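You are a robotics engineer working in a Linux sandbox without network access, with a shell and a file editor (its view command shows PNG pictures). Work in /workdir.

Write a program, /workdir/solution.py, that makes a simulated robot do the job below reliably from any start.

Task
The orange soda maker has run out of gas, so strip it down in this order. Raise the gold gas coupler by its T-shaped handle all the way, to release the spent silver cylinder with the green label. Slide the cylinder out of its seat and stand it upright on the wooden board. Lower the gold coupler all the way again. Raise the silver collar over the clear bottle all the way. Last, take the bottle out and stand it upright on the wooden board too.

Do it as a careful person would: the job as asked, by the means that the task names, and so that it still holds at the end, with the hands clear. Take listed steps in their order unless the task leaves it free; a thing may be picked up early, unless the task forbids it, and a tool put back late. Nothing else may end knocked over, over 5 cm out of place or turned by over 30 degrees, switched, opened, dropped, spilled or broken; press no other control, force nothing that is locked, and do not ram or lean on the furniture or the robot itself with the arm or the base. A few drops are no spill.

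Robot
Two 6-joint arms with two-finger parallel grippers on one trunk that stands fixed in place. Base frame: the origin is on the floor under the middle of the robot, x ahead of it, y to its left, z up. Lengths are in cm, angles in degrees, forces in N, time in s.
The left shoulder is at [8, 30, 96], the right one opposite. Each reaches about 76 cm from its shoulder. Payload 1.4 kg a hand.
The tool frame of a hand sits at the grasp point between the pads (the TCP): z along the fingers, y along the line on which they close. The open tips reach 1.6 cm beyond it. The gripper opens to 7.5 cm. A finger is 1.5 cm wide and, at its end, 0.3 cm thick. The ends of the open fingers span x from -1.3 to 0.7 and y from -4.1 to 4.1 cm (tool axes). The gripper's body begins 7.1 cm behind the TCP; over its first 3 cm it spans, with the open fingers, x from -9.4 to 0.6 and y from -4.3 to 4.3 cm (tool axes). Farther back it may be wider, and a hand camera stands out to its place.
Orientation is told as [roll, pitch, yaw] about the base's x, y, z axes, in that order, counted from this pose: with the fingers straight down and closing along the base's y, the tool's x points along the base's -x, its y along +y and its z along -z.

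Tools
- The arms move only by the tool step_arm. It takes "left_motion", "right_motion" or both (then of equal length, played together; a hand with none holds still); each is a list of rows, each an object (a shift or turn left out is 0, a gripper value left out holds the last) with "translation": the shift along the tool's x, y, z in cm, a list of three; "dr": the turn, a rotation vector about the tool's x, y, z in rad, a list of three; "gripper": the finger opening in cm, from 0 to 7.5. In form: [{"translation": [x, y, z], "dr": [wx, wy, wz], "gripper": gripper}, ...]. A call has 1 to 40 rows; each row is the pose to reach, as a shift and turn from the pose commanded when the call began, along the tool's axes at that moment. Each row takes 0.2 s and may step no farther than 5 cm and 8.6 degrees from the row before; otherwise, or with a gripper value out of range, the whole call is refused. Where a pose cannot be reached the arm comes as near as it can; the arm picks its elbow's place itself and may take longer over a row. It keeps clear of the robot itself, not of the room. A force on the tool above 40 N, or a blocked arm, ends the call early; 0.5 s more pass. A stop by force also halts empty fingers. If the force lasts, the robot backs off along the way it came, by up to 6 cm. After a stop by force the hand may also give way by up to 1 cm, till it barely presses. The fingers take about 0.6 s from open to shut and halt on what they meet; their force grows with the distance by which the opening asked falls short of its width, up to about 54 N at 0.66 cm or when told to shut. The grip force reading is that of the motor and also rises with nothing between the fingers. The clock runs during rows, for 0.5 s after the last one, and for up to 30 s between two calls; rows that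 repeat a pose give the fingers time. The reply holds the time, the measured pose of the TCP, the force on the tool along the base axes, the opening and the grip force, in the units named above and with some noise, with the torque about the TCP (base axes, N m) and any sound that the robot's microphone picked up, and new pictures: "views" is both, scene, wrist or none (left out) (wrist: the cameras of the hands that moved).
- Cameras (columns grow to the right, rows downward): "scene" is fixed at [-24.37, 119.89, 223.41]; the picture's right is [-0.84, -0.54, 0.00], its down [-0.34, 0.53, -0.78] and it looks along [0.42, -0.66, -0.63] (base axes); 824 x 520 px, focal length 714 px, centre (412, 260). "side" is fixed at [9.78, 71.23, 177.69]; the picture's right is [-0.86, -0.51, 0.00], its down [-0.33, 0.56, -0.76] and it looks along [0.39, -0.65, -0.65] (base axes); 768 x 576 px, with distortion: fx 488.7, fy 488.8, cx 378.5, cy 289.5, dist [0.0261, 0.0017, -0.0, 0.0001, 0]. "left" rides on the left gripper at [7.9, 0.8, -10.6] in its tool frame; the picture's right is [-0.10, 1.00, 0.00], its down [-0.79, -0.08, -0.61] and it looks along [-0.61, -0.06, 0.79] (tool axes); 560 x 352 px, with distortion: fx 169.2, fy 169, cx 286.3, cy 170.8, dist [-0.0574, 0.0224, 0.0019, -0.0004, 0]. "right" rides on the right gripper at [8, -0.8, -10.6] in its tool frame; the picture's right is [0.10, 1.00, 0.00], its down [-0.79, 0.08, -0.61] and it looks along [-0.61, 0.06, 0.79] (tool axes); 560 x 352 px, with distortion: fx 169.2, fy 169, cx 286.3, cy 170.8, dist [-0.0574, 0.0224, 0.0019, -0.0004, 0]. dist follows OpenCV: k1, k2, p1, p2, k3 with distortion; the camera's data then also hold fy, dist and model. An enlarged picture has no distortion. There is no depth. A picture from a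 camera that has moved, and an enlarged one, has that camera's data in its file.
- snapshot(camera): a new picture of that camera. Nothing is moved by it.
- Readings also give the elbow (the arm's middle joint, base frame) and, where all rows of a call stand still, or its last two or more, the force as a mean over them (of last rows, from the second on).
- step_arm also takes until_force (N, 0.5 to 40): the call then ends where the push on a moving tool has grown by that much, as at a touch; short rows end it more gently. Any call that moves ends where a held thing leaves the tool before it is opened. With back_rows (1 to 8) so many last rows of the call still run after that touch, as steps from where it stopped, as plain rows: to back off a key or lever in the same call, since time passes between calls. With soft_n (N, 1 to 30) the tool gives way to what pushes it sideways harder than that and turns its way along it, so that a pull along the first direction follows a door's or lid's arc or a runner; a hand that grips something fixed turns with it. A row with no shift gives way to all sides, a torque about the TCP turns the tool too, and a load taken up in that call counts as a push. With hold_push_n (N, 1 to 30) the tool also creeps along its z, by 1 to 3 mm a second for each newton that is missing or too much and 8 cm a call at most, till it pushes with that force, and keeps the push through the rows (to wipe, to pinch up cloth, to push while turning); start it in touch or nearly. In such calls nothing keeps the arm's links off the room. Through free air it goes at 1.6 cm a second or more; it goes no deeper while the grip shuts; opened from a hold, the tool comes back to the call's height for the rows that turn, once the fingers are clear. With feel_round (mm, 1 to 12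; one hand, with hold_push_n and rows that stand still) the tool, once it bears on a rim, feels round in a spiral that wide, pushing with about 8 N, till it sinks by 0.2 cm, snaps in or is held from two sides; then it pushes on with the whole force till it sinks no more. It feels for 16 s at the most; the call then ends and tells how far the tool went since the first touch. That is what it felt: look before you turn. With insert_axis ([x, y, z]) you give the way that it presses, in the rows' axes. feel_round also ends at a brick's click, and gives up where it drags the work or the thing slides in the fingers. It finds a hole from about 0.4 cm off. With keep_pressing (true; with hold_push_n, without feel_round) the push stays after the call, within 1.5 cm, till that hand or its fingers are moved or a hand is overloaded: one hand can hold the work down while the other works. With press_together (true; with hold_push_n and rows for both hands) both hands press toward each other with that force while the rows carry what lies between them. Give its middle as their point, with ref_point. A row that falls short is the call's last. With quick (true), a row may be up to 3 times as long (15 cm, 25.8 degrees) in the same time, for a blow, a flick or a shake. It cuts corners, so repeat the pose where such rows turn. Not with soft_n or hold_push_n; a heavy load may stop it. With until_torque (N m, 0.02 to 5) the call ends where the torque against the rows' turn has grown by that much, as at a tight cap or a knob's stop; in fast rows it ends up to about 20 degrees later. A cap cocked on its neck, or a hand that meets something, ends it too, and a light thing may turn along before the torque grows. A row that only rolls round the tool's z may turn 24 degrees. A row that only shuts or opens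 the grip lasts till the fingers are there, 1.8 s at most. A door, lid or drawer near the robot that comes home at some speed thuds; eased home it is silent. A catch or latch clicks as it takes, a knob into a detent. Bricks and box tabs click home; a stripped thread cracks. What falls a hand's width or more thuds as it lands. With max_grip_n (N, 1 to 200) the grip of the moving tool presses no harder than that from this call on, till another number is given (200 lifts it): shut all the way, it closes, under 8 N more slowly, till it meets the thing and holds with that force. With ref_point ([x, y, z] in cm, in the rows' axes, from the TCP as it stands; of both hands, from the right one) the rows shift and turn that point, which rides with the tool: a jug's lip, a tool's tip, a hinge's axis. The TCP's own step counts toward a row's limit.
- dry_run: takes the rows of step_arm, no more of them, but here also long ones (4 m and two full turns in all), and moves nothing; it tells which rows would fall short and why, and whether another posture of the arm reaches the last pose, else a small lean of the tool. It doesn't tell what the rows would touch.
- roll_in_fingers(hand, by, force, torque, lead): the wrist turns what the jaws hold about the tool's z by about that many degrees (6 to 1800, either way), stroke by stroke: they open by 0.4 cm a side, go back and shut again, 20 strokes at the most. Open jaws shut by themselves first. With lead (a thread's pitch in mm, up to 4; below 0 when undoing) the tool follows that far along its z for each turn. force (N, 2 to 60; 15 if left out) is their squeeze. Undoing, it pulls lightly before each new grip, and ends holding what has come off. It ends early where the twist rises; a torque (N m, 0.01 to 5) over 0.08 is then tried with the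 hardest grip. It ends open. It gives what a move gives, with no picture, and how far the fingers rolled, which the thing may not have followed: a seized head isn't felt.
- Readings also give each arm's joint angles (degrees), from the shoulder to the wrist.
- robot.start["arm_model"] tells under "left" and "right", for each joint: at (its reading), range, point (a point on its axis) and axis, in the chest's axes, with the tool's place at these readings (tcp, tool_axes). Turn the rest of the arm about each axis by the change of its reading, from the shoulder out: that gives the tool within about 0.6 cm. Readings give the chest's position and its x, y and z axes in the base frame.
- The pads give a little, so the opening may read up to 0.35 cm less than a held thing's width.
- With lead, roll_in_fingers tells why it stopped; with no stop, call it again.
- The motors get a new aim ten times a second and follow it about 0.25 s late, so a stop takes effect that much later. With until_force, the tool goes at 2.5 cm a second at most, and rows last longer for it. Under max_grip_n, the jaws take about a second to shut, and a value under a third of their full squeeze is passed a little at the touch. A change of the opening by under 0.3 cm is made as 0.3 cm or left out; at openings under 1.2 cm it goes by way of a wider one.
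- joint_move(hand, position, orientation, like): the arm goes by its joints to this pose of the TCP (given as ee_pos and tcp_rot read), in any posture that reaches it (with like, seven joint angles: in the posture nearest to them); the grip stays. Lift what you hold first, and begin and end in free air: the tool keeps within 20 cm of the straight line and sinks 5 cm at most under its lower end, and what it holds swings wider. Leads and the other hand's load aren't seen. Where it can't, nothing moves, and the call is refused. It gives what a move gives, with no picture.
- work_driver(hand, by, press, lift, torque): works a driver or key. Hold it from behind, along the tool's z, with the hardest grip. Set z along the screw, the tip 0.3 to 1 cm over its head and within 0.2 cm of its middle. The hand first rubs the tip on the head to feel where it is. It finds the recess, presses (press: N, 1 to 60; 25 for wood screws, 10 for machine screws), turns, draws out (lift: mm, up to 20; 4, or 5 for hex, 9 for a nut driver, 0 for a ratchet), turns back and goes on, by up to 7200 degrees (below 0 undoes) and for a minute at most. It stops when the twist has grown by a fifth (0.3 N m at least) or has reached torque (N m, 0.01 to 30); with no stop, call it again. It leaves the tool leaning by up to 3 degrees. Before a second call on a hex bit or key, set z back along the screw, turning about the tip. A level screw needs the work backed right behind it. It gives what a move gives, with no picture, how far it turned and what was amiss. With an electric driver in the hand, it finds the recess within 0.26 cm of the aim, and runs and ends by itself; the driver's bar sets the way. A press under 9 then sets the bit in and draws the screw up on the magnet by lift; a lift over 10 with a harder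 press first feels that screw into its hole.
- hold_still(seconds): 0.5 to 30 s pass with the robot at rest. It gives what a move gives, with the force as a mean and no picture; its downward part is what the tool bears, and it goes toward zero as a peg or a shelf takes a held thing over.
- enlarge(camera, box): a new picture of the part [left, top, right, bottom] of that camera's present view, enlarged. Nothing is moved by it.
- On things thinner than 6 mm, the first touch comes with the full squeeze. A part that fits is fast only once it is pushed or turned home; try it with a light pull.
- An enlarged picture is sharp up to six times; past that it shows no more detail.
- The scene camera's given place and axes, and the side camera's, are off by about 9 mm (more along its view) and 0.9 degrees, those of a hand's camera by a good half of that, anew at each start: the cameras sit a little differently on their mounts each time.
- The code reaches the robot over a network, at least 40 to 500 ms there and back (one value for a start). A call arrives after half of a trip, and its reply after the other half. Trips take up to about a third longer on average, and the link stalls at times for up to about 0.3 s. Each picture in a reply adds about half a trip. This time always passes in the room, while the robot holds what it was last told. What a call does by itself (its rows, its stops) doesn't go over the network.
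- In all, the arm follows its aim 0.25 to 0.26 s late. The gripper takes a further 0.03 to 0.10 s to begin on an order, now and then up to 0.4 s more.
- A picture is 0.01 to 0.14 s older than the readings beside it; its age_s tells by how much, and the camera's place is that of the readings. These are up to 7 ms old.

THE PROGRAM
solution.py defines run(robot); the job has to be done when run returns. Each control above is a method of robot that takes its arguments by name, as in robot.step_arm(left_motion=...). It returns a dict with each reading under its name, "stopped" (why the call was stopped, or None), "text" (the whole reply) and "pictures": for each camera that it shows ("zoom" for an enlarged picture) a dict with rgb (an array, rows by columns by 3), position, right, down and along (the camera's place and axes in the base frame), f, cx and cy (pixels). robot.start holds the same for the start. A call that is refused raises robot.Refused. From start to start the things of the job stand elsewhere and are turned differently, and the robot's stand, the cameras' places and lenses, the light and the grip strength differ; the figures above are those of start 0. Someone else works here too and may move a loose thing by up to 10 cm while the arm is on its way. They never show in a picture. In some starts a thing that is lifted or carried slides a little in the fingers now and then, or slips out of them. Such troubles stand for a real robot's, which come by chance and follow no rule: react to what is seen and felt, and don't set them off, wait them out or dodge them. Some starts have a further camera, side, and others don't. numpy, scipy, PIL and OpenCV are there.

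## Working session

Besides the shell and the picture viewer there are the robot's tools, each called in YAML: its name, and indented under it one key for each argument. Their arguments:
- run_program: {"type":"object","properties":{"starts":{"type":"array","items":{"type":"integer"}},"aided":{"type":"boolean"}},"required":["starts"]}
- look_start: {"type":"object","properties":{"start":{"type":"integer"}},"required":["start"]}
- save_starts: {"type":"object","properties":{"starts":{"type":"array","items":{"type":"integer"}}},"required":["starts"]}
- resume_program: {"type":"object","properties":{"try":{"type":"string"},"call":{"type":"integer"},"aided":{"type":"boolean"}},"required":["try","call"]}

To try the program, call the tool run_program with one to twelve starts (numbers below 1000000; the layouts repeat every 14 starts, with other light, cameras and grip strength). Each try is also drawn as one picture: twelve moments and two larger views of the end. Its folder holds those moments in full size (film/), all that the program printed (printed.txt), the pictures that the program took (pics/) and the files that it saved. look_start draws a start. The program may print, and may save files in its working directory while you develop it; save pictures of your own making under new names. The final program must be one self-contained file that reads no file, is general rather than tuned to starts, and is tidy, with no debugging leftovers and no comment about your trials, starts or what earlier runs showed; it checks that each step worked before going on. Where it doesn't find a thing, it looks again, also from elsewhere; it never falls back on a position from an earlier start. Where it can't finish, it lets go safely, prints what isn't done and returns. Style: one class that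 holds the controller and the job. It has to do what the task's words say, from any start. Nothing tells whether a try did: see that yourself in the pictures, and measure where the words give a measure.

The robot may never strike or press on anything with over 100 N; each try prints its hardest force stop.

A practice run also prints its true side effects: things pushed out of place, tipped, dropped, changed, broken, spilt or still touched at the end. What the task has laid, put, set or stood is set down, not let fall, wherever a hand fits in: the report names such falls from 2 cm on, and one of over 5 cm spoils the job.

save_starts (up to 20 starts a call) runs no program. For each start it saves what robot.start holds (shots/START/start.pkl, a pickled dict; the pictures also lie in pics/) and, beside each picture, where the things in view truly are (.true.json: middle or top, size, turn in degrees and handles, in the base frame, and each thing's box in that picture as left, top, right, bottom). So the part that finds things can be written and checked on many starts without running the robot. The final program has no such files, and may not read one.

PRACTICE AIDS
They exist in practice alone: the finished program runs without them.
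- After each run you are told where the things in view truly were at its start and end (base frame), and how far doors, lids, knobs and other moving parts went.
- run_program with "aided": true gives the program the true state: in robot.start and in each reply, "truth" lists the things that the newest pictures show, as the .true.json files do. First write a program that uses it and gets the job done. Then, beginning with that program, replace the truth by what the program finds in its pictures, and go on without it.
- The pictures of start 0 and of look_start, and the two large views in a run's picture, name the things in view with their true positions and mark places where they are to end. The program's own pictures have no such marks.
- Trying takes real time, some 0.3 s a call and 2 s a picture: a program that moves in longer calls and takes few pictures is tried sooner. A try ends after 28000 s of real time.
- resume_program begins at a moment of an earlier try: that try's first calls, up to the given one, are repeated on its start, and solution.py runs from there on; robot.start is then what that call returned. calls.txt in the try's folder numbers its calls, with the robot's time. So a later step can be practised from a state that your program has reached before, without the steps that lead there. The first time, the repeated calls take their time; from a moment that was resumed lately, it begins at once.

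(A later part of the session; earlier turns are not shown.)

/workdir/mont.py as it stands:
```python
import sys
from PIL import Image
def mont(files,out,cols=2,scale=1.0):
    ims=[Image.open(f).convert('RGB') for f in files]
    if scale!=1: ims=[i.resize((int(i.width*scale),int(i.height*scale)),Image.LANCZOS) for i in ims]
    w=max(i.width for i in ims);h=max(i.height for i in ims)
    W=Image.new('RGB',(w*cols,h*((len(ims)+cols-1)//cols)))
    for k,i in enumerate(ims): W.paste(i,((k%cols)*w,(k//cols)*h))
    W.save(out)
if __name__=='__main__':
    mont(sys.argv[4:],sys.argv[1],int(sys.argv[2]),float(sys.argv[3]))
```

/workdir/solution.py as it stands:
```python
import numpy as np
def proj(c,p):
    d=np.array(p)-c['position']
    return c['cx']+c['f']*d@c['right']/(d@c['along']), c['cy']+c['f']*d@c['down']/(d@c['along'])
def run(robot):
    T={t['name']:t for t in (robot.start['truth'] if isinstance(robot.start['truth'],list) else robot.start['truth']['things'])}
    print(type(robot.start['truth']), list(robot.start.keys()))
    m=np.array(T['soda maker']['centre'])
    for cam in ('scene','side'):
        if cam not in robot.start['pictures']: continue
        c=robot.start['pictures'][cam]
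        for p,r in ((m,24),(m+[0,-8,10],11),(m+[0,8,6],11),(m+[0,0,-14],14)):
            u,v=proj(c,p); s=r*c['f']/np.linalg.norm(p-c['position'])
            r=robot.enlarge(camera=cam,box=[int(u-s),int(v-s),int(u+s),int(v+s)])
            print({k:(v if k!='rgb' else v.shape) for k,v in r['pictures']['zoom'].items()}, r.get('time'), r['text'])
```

View /workdir/a.png

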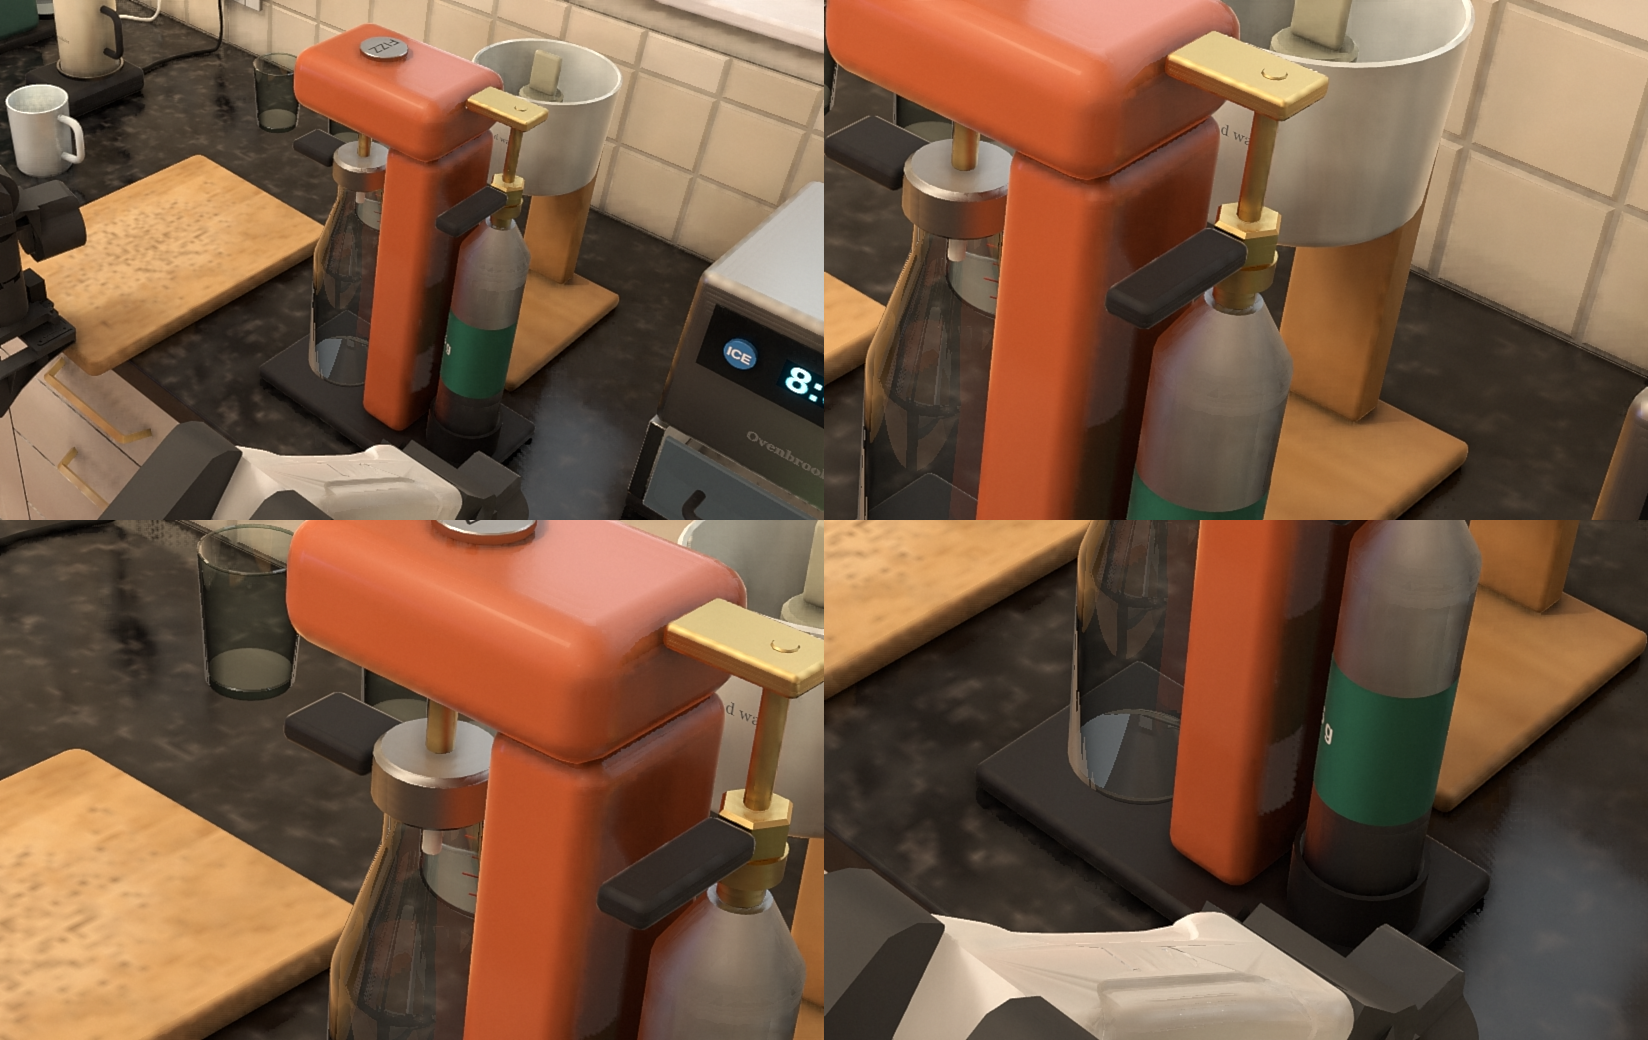

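View /workdir/b.png

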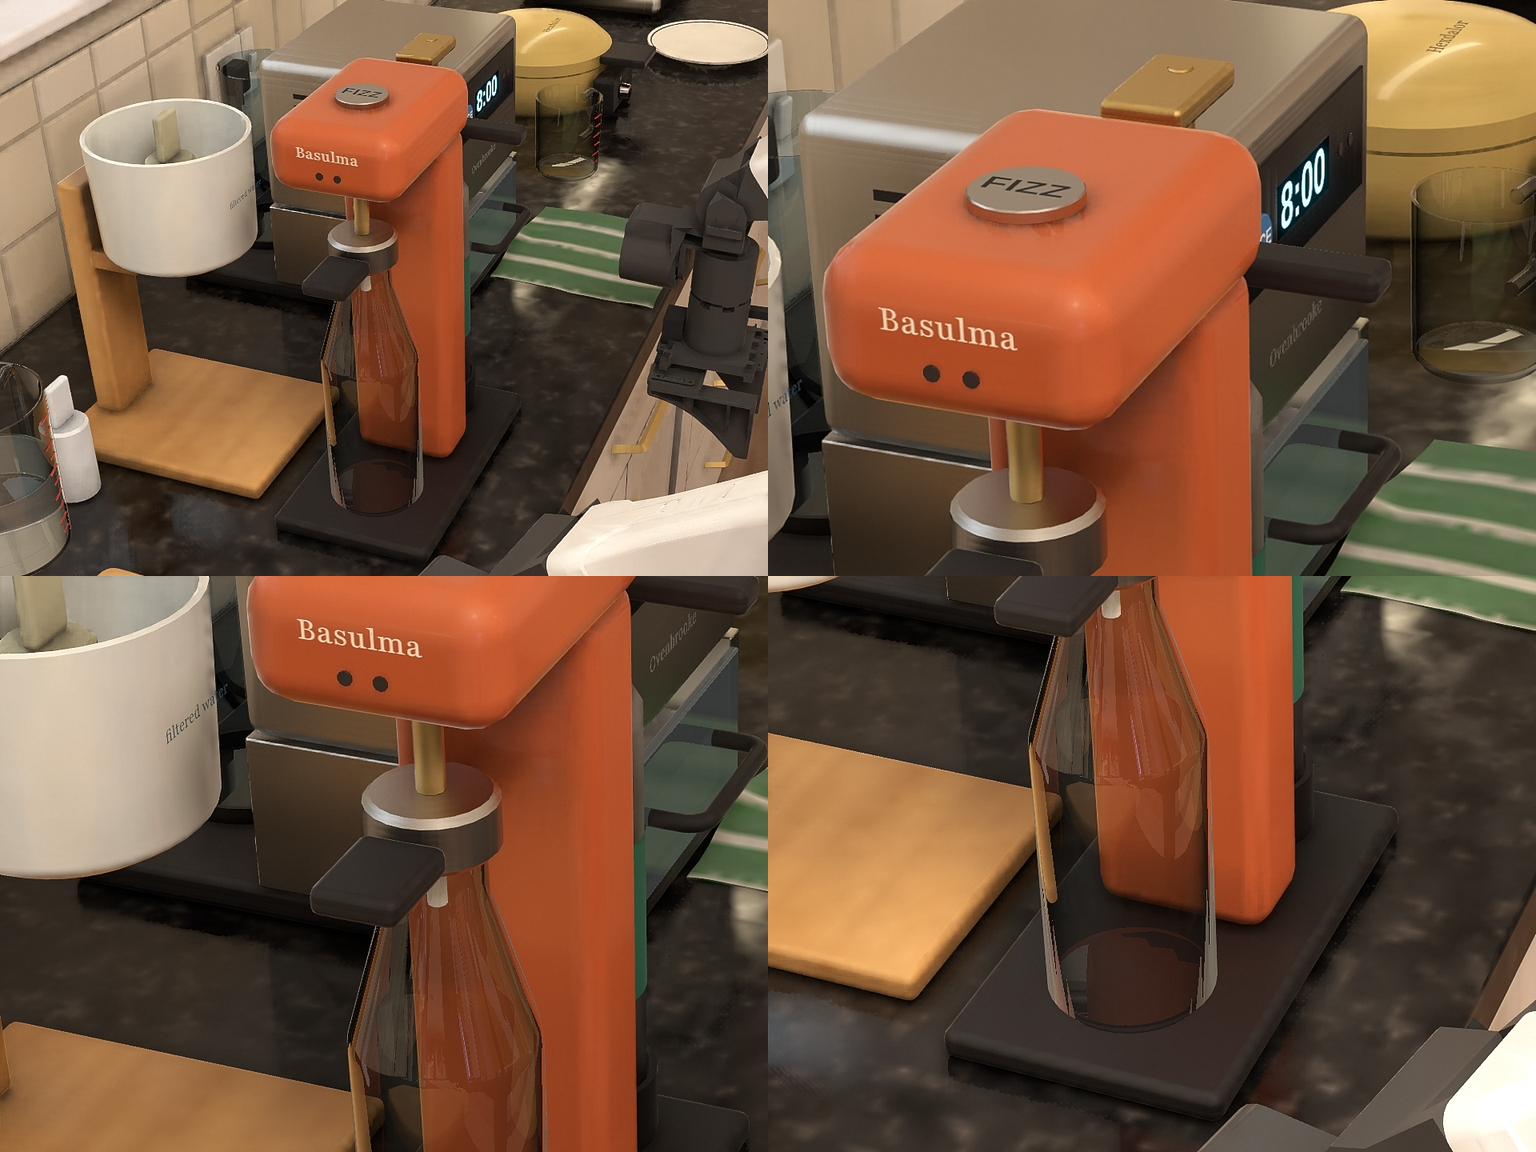

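View /workdir/c.png

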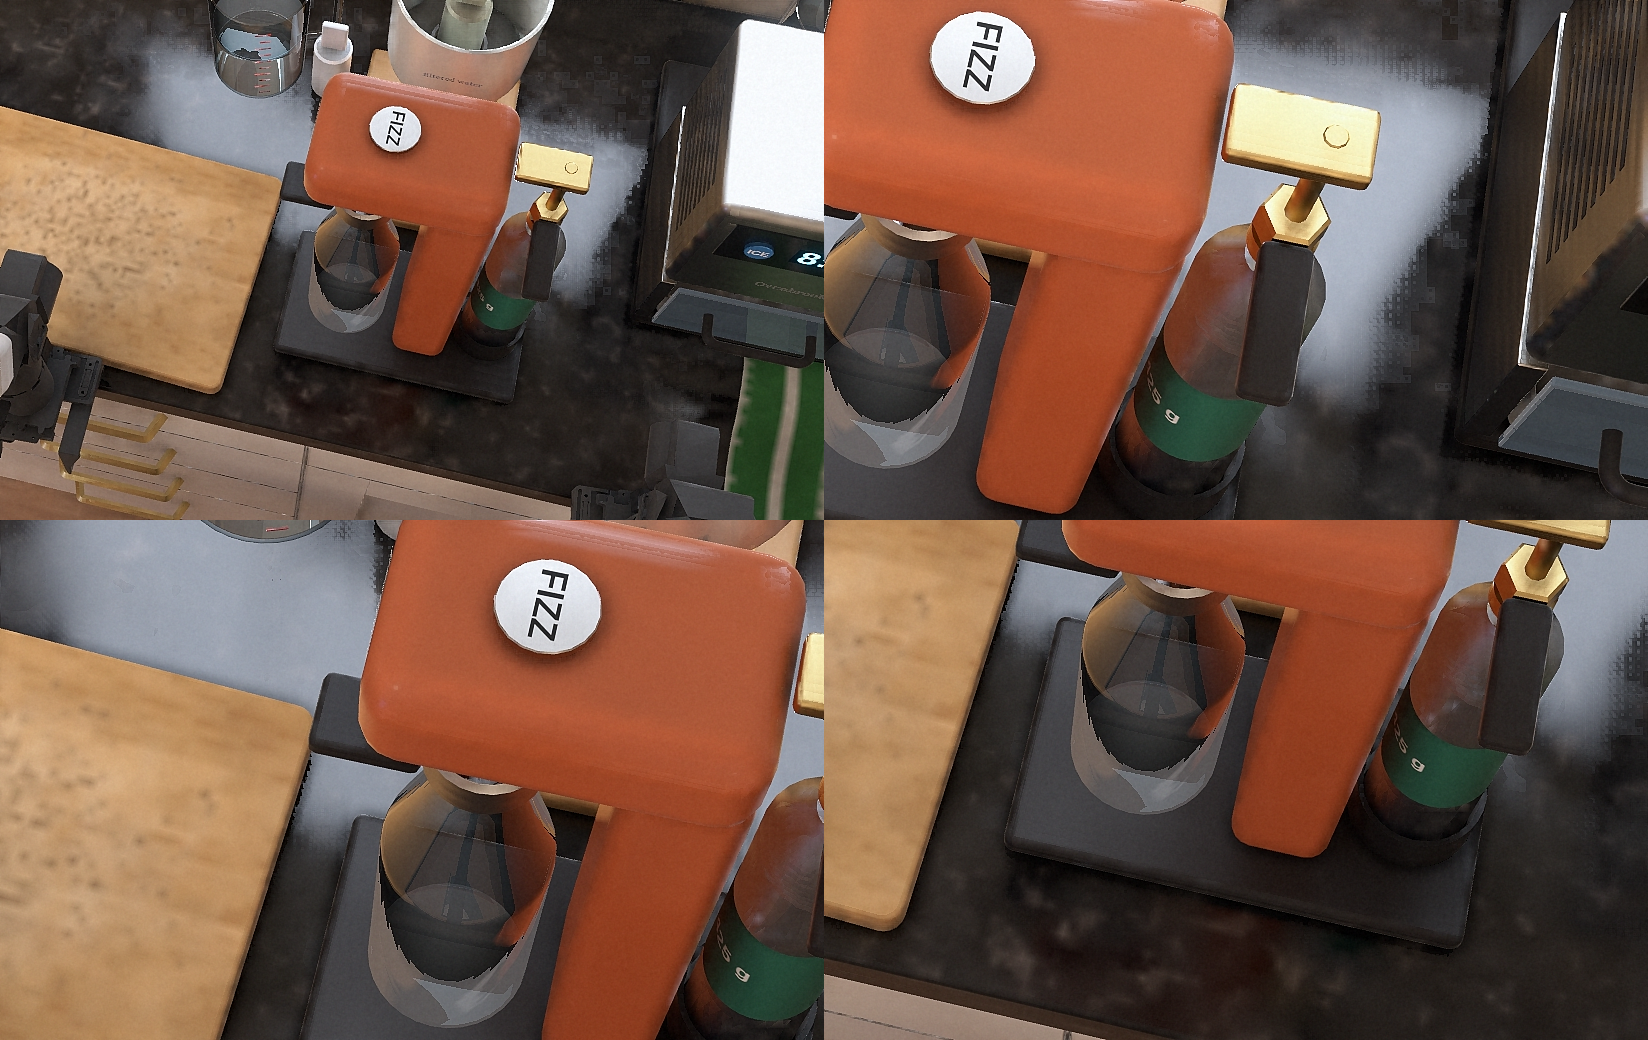

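```bash
cd /workdir; cat > kin.py <<'E'
import numpy as np, pickle
from scipy.spatial.transform import Rotation as Ro
R0=np.diag([-1.,1,-1])
def rot_of(rpy): return Ro.from_euler('xyz',rpy,degrees=True).as_matrix()@R0
def hand_rot(yaw,down=0.,roll=0.):
    # fingers point along yaw, dipped by down; roll 0: camera below
    return Ro.from_euler('ZYX',[yaw,down,roll],degrees=True).as_matrix()@np.array([[0,0,1.],[0,1,0],[-1,0,0]])
class Arm:
    def __init__(s,m,chest):
        k=[0,1,3,4,5,6]
        s.at=np.array(m['at'])[k]; s.lim=np.array(m['range'])[k]
        s.pt=np.array(m['point'])[k]+chest; s.ax=np.array(m['axis'])[k]; s.ax/=np.linalg.norm(s.ax,axis=1)[:,None]
        s.p0=np.array(m['tcp'])+chest; s.R0=Ro.from_matrix(np.array(m['tool_axes']).T).as_matrix()
    def fk(s,q,full=False):
        R=np.eye(3);t=np.zeros(3);P=[];A=[]
        for i in range(6):
            P.append(R@s.pt[i]+t);A.append(R@s.ax[i])
            Ri=Ro.from_rotvec(s.ax[i]*np.radians(q[i]-s.at[i])).as_matrix()
            t=t+R@(s.pt[i]-Ri@s.pt[i]);R=R@Ri
        p=R@s.p0+t
        return (p,R@s.R0,np.array(P),np.array(A)) if full else (p,R@s.R0)
    def ik(s,p,R,q=None):
        q=np.array([0,50,90,-20,90,0.] if q is None else q,float)
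        for _ in range(100):
            pc,Rc,P,A=s.fk(q,True)
            e=np.r_[p-pc,20*Ro.from_matrix(R@Rc.T).as_rotvec()]
            if np.linalg.norm(e)<.02:break
            J=np.vstack([np.cross(A,pc-P).T,20*A.T])
            dq=np.degrees(np.linalg.solve(J.T@J+1*np.eye(6),J.T@e))
            q=np.clip(q+dq*min(1,20/np.abs(dq).max()),s.lim[:,0],s.lim[:,1])
        return q,np.linalg.norm(e)
d=pickle.load(open('/workdir/shots/0/start.pkl','rb'))
arms={h:Arm(d['arm_model'][h],np.array(d['chest position'])) for h in('left','right')}
if __name__=='__main__':
    np.set_printoptions(precision=0,suppress=True,linewidth=150)
    print(hand_rot(0,90).round(2))
    def t(h,p,*a):
        q,e=arms[h].ik(np.array(p,float),hand_rot(*a));print(h,p,a,q,'%.1f'%e,'elbow',arms[h].fk(q,True)[2][2],'wrist',arms[h].fk(q,True)[2][3])
    for x in(25,30,35,40,45,53,68):
        for z in(105,115,125): t('right',[x,-20,z],15,0)
    for p in([55,15,108],[55,22,108],[56,26,108],[58,28,108],[60,30,108],[42,0,112]):
        for dn in(0,20): t('right',p,np.degrees(np.arctan2(p[1]+30,p[0]-6)),dn)
    for x in(53,68):
        for y in(-8,2):
            for yaw in(0,-30,-60): t('left',[x,y,112],yaw,0)
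E
python3 kin.py
```

```text
[[-1.  0.  0.]
 [ 0.  1.  0.]
 [-0.  0. -1.]]
right [25, -20, 105] (15, 0) [ 63. -82. 163.   9. 138.   0.] 0.0 elbow [ -5. -51.  99.] wrist [  6. -31. 109.]
right [25, -20, 115] (15, 0) [ 63. -68. 139.  18. 138.   0.] 0.0 elbow [ -4. -50. 106.] wrist [  6. -31. 119.]
right [25, -20, 125] (15, 0) [ 63. -53. 113.  30. 138.   0.] 0.0 elbow [ -3. -47. 112.] wrist [  6. -31. 129.]
right [30, -20, 105] (15, 0) [ 36. -69. 164.  -5. 111.   0.] 0.0 elbow [-12. -43. 106.] wrist [  8. -29. 109.]
right [30, -20, 115] (15, 0) [ 36. -60. 140.  10. 111.   0.] 0.0 elbow [-11. -42. 109.] wrist [  8. -29. 119.]
right [30, -20, 125] (15, 0) [ 36. -48. 113.  24. 111.  -0.] 0.0 elbow [ -8. -40. 114.] wrist [  8. -29. 129.]
right [35, -20, 105] (15, 0) [ 24. -50. 162. -22.  99.   0.] 0.0 elbow [-11. -37. 113.] wrist [ 12. -27. 109.]
right [35, -20, 115] (15, 0) [ 24. -49. 139.  -0.  99.   0.] 0.0 elbow [-10. -37. 113.] wrist [ 12. -27. 119.]
right [35, -20, 125] (15, 0) [ 24. -40. 112.  17.  99.   0.] 0.0 elbow [ -8. -36. 116.] wrist [ 12. -27. 129.]
right [40, -20, 105] (15, 0) [ 18. -33. 157. -34.  93.   0.] 0.0 elbow [ -6. -34. 118.] wrist [ 17. -27. 109.]
right [40, -20, 115] (15, 0) [ 18. -37. 135.  -9.  93.   0.] 0.0 elbow [ -7. -34. 117.] wrist [ 17. -27. 119.]
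right [40, -20, 125] (15, 0) [ 18. -31. 109.  11.  93.   0.] 0.0 elbow [ -5. -33. 119.] wrist [ 17. -27. 129.]
right [45, -20, 105] (15, 0) [ 14. -18. 149. -41.  89.   0.] 0.0 elbow [  0. -31. 121.] wrist [ 22. -26. 109.]
right [45, -20, 115] (15, 0) [ 14. -25. 130. -15.  89.   0.] 0.0 elbow [ -3. -32. 120.] wrist [ 22. -26. 119.]
right [45, -20, 125] (15, 0) [ 14. -21. 104.   7.  89.   0.] 0.0 elbow [ -1. -32. 121.] wrist [ 22. -26. 129.]
right [53, -20, 105] (15, 0) [ 10.   1. 134. -45.  85.   0.] 0.0 elbow [  8. -30. 122.] wrist [ 30. -26. 109.]
right [53, -20, 115] (15, 0) [ 10.  -7. 117. -20.  85.   0.] 0.0 elbow [  5. -30. 122.] wrist [ 30. -26. 119.]
right [53, -20, 125] (15, 0) [10. -5. 92.  3. 85.  0.] 0.0 elbow [  6. -30. 122.] wrist [ 30. -26. 129.]
right [68, -20, 105] (15, 0) [  7.  31.  95. -35.  82.   0.] 0.0 elbow [ 21. -28. 119.] wrist [ 45. -25. 109.]
right [68, -20, 115] (15, 0) [  7.  26.  78. -14.  82.   0.] 0.0 elbow [ 20. -28. 120.] wrist [ 45. -25. 119.]
right [68, -20, 125] (15, 0) [ 7. 33. 45. 12. 82.  0.] 0.0 elbow [ 22. -28. 118.] wrist [ 45. -25. 129.]
right [55, 15, 108] (np.float64(42.56335175318987), 0) [ 43.  37.  78. -25.  90.   0.] 0.0 elbow [ 19. -18. 117.] wrist [ 37.  -1. 112.]
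right [55, 15, 108] (np.float64(42.56335175318987), 20) [43. 46. 44. 20. 90. -0.] 0.0 elbow [ 21. -16. 114.] wrist [ 39.   1. 120.]
right [55, 22, 108] (np.float64(46.701354605326124), 0) [ 47.  50.  55. -15.  90.   0.] 0.0 elbow [ 21. -14. 113.] wrist [ 39.   5. 112.]
right [55, 22, 108] (np.float64(46.701354605326124), 20) [47. 57. 28. 23. 90. -0.] 2.1 elbow [ 23. -12. 110.] wrist [ 39.   5. 119.]
right [56, 26, 108] (np.float64(48.239700296102136), 0) [48. 72. 14.  5. 90.  0.] 0.1 elbow [ 24. -10. 104.] wrist [ 40.   8. 112.]
right [56, 26, 108] (np.float64(48.239700296102136), 20) [48. 68.  9. 30. 90. -0.] 5.1 elbow [ 24. -10. 106.] wrist [ 39.   7. 117.]
right [58, 28, 108] (np.float64(48.12213046211571), 0) [48. 69. 22. -2. 90.  0.] 2.9 elbow [ 24. -10. 106.] wrist [ 40.   8. 111.]
right [58, 28, 108] (np.float64(48.12213046211571), 20) [48. 72.  4. 30. 90. -0.] 7.3 elbow [ 24. -10. 104.] wrist [ 39.   7. 116.]
right [60, 30, 108] (np.float64(48.01278750418334), 0) [48. 75. 11.  1. 90.  0.] 5.6 elbow [ 24. -10. 103.] wrist [ 41.   8. 110.]
right [60, 30, 108] (np.float64(48.01278750418334), 20) [48. 74.  2. 28. 90. -0.] 9.5 elbow [ 24. -10. 103.] wrist [ 39.   7. 115.]
right [42, 0, 112] (np.float64(39.80557109226519), 0) [ 40.  -8. 125. -27.  90.   0.] 0.0 elbow [  5. -31. 122.] wrist [ 24. -15. 116.]
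right [42, 0, 112] (np.float64(39.80557109226519), 20) [ 40.  -3. 102.  11.  90.  -0.] 0.0 elbow [  6. -30. 122.] wrist [ 26. -13. 124.]
left [53, -8, 112] (0, 0) [ 51.  32.  76. -18. 141.  -0.] 0.0 elbow [ 16.  17. 118.] wrist [ 32.  -2. 116.]
left [53, -8, 112] (-30, 0) [ 42.  22.  91. -23. 102.   0.] 0.0 elbow [ 15.  22. 121.] wrist [ 33.   5. 116.]
left [53, -8, 112] (-60, 0) [ 31.  25.  87. -22.  61.   0.] 0.0 elbow [ 17.  23. 120.] wrist [ 38.  10. 116.]
left [53, 2, 112] (0, 0) [ 43.  16.  99. -25. 133.  -0.] 0.0 elbow [ 13.  24. 121.] wrist [ 31.   7. 116.]
left [53, 2, 112] (-30, 0) [ 31.   9. 108. -27.  91.   0.] 0.0 elbow [ 11.  27. 122.] wrist [ 32.  14. 116.]
left [53, 2, 112] (-60, 0) [ 19.  15. 100. -25.  49.   0.] 0.0 elbow [ 14.  27. 121.] wrist [ 38.  19. 116.]
left [68, -8, 112] (0, 0) [ 40.  74.   2.  13. 129.  -1.] 2.0 elbow [ 27.  12. 103.] wrist [ 44.  -2. 115.]
left [68, -8, 112] (-30, 0) [32. 57. 32.  0. 92.  0.] 0.0 elbow [ 27.  17. 110.] wrist [ 47.   4. 116.]
left [68, -8, 112] (-60, 0) [24. 74.  2. 13. 54.  0.] 1.6 elbow [ 31.  19. 103.] wrist [ 51.  10. 115.]
left [68, 2, 112] (0, 0) [ 32.  45.  54. -10. 122.  -0.] 0.0 elbow [ 24.  19. 115.] wrist [ 45.   6. 116.]
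left [68, 2, 112] (-30, 0) [ 22.  40.  64. -14.  82.   0.] 0.0 elbow [ 23.  23. 116.] wrist [ 47.  13. 116.]
left [68, 2, 112] (-60, 0) [14. 53. 40. -3. 44.  0.] 0.0 elbow [ 28.  24. 112.] wrist [ 53.  18. 116.]
```

```bash
cd /workdir; cat > base.py <<'E'
import numpy as np, pickle, cv2
from scipy.spatial.transform import Rotation as Ro
np.set_printoptions(precision=2,suppress=True,linewidth=170)
R0=np.diag([-1.,1,-1])
def rot_of(rpy): return Ro.from_euler('xyz',rpy,degrees=True).as_matrix()@R0
def hand_rot(yaw,down=0.,roll=0.):
    return Ro.from_euler('ZYX',[yaw,down,roll],degrees=True).as_matrix()@np.array([[0,0,1.],[0,1,0],[-1,0,0]])
def ypr(R): return Ro.from_matrix(R@np.array([[0,0,1.],[0,1,0],[-1,0,0]]).T).as_euler('ZYX',degrees=True)
def proj(c,p):
    d=np.array(p)-c['position']
    return c['cx']+c['f']*d@c['right']/(d@c['along']), c['cy']+c['f']*d@c['down']/(d@c['along'])
class Base:
    def __init__(s,robot):
        s.r=robot; s.o=dict(robot.start); s.T={}; s.log=[]; s.take(robot.start)
    def take(s,o):
        s.o.update(o)
        if 'truth' in o and o['truth']:
            t=o['truth']; t=t if isinstance(t,list) else t['things']
            s.T.update({x['name']:x for x in t})
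        return o
    def pose(s,h): return np.array(s.o[h+'_ee_pos']),rot_of(s.o[h+'_tcp_rot'])
    def show(s,h,tag=''):
        p,R=s.pose(h); o=s.o
        print('%-10s t=%.1f %s p'%(tag,o['time'],h[0]),p,'ypr',ypr(R).round(1),'F',o[h+'_ft_force'],'w',o[h+'_grip_width'],o[h+'_finger_force'],o['stopped'] or '',[l for l in o['text'].split('\n') if 'sound' in l or 'hear' in l] or '')
    def move(s,h,p=None,R=None,grip=None,step=3.,turn=7.,hold=0,tag='',**kw):
        p0,Rc=s.pose(h)
        p=p0 if p is None else np.array(p,float); R=Rc if R is None else R
        d=Rc.T@(p-p0); w=Ro.from_matrix(Rc.T@R).as_rotvec()
        n=int(min(40-hold,max(1,np.ceil(np.linalg.norm(d)/step),np.ceil(np.degrees(np.linalg.norm(w))/turn))))
        rows=[{'translation':(d*k/n).tolist(),'dr':(w*k/n).tolist()} for k in list(range(1,n+1))+[n]*hold]
        if grip is not None:
            for r in rows: r['gripper']=grip
        o=s.take(s.r.step_arm(**{h+'_motion':rows},**kw)); s.show(h,tag); return o
    def by(s,h,d,**kw): return s.move(h,s.pose(h)[0]+d,**kw)
    def grip(s,h,w,**kw): return s.move(h,grip=w,tag='grip',**kw)
    def snap(s,cam):
        return s.take(s.r.snapshot(camera=cam))['pictures'][cam]
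    def zoom(s,cam,c,p,r):
        u,v=proj(c,p); k=r*c['f']/np.linalg.norm(p-c['position']); H,W=c['rgb'].shape[:2]
        box=[int(max(0,u-k)),int(max(0,v-k)),int(min(W,u+k)),int(min(H,v+k))]
        try: return s.take(s.r.enlarge(camera=cam,box=box))['pictures']['zoom']
        except Exception as e: print('zoom',e)
E
cat > job.py <<'E'
def run(robot):
    s=Base(robot); m=np.array(s.T['soda maker']['centre']); m[2]=91
    for h,y in(('right',-30),('left',30)):
        s.move(h,[33,y,108]); 
    s.move('right',m+[-20,-22,17],hand_rot(30,25)); c=s.snap('right')
    s.zoom('right',c,m+[0,-8,18],20); s.zoom('right',c,m+[0,-8,4],8); s.zoom('right',c,m+[0,-8,30],10)
    s.zoom('right',c,s.pose('right')[0],6)
    s.move('right',m+[-18,-8.5,10],hand_rot(0,25)); c=s.snap('right')
    s.zoom('right',c,m+[0,-8,4],8); s.zoom('right',c,m+[0,0,4],12)
    s.move('right',m+[-20,-8.5,30],hand_rot(0,25)); c=s.snap('right')
    s.zoom('right',c,m+[0,-8,30],9); s.zoom('right',c,m+[0,6,27],9)
    s.move('right',m+[-14,-20,30],hand_rot(50,25)); c=s.snap('right')
    s.zoom('right',c,m+[0,-8,30],9);s.zoom('right',c,m+[0,-8,4],8)
    s.move('right',[35,-30,115],hand_rot(0,25))
    s.move('left',m+[-20,14,22],hand_rot(-20,25)); c=s.snap('left')
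    s.zoom('left',c,m+[0,6,18],20);s.zoom('left',c,m+[0,8,25],9); s.zoom('left',c,s.pose('left')[0],6)
    for cam in('scene','side'):
        c=s.snap(cam); s.zoom(cam,c,s.pose('left')[0]+[-8,3,3],14)
E
cat base.py job.py > solution.py
```

```text
(no output)
```

run_program:
  starts: [2]
  aided: true

```text
start 2: the program ran to its end; ended at 29 s after 30 calls; force stops 0; side effects: none; picture: runs/003_start2/film.png
truly, at the start (base frame, cm): gas coupler middle [60.7, -17.5, 121.3], slid to -0.0 (shut 0.0, open 5.2); gas cylinder middle [63.0, -17.5, 106.2], turned 180.0 degrees; wooden board middle [63.0, 23.4, 92.1], turned 2.0 degrees; soda maker collar middle [63.0, -1.6, 116.6], slid to 4.5 (shut 0.0, open 4.5); soda bottle middle [63.0, -2.8, 103.8], turned 180.0 degrees; dish cloth middle [58.2, -53.2, 91.1], its own corners [[48.8, -43.4, 91.1], [48.3, -62.1, 91.1], [67.1, -62.7, 91.1], [67.6, -44.1, 91.1]], 100% lying open; candle drawer middle [70.4, -42.0, 76.9], slid to 0.0 (shut 0.0, open 41.0); ice drawer middle [73.0, -43.0, 95.5], slid to 0.0 (shut 0.0, open 14.0); ice button middle [67.5, -37.0, 113.0], slid to -0.0 (shut 0.0, open 0.2); soda maker middle [63.0, -9.0, 109.5], turned 180.0 degrees; cutlery drawer middle [70.7, 23.0, 77.1], slid to 0.0 (shut 0.0, open 41.0); milk jug middle [65.3, 52.1, 96.0], turned -80.0 degrees
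truly, at the end (base frame, cm): gas coupler middle [60.7, -17.5, 121.3], slid to -0.0 (shut 0.0, open 5.2); gas cylinder middle [63.0, -17.5, 106.2], turned 180.0 degrees; wooden board middle [63.0, 23.4, 92.1], turned 2.0 degrees; soda maker collar middle [63.0, -1.6, 116.6], slid to 4.5 (shut 0.0, open 4.5); soda bottle middle [63.0, -2.8, 103.8], turned 180.0 degrees; soda maker middle [63.0, -9.0, 109.5], turned 180.0 degrees; fizz button middle [63.0, -4.0, 128.3], slid to -0.0 (shut 0.0, open 0.2); ice button middle [67.5, -37.0, 113.0], slid to -0.0 (shut 0.0, open 0.2); dish cloth middle [58.2, -53.2, 91.1], its own corners [[48.8, -43.4, 91.1], [48.3, -62.1, 91.1], [67.1, -62.7, 91.1], [67.6, -44.1, 91.1]], 100% lying open; old filter cartridge middle [83.0, -8.0, 116.9], turned -90.0 degrees; ice drawer middle [73.0, -43.0, 95.5], slid to 0.0 (shut 0.0, open 14.0)
truly, parts that move: gas coupler slides from 0 (shut) to 52 (open) mm: -0 at the start, -0 to -0 on the way, -0 at the end; soda maker collar slides from 0 (shut) to 45 (open) mm: 45 at the start, 45 to 45 on the way, 45 at the end; candle drawer slides from 0 (shut) to 410 (open) mm: 0 at the start, 0 to 0 on the way, 0 at the end; ice drawer slides from 0 (shut) to 140 (open) mm: 0 at the start, 0 to 0 on the way, 0 at the end; ice button slides from 0 (shut) to 2 (open) mm: -0 at the start, -0 to -0 on the way, -0 at the end; cutlery drawer slides from 0 (shut) to 410 (open) mm: 0 at the start, 0 to 0 on the way, 0 at the end; fizz button slides from 0 (shut) to 2 (open) mm: -0 at the start, -0 to -0 on the way, -0 at the end
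           t=1.9 r p [ 34.73 -29.89 102.35] ypr [-179.5   89.3  180. ] F [-0.9, 0.7, -3.0] w 7.5 0.2  
           t=3.9 l p [ 32.34  29.82 103.21] ypr [-34.3  89.3 -33.7] F [-3.8, -0.6, -3.6] w 7.5 0.0  
           t=7.1 r p [ 42.9  -31.06 108.59] ypr [29.7 24.7 -0.4] F [4.5, -3.3, 4.3] w 7.5 0.1  
           t=11.4 r p [ 44.61 -17.62 100.74] ypr [ 0.3 25.3 -0.1] F [0.7, -1.7, 1.3] w 7.5 0.0  
           t=14.9 r p [ 43.11 -17.37 121.42] ypr [ 0.2 24.   0.4] F [-3.0, -2.6, -4.4] w 7.5 0.1  
           t=18.6 r p [ 48.93 -29.05 121.  ] ypr [49.3 25.4 -0.2] F [-6.0, 4.2, -7.2] w 7.5 0.1  
           t=22.4 r p [ 35.09 -30.18 115.2 ] ypr [ 0.6 24.9  0.2] F [1.5, -2.3, 2.1] w 7.5 0.1  
           t=25.1 l p [ 42.93   5.41 113.35] ypr [-20.2  25.1  -0.7] F [1.7, -1.2, 3.8] w 7.5 0.0
```

```bash
cd /workdir; ls runs/003_start2/pics/*.png | xargs -n1 basename | tr '\n' ' '; P=runs/003_start2/pics; F=($(ls $P/*.png | grep -v 000_)); python3 mont.py a.png 3 1 ${F[@]:0:12}; python3 mont.py b.png 3 1 ${F[@]:12:6} ${F[19]} ${F[21]}
```

```text
000_left.png 000_right.png 000_scene.png 000_side.png 005_right.png 006_zoom.png 007_zoom.png 008_zoom.png 009_zoom.png 011_right.png 012_zoom.png 014_zoom.png 016_right.png 017_zoom.png 018_zoom.png 021_right.png 022_zoom.png 023_zoom.png 027_left.png 028_zoom.png 029_zoom.png 030_zoom.png 031_scene.png 032_zoom.png 033_side.png 034_zoom.png 
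```

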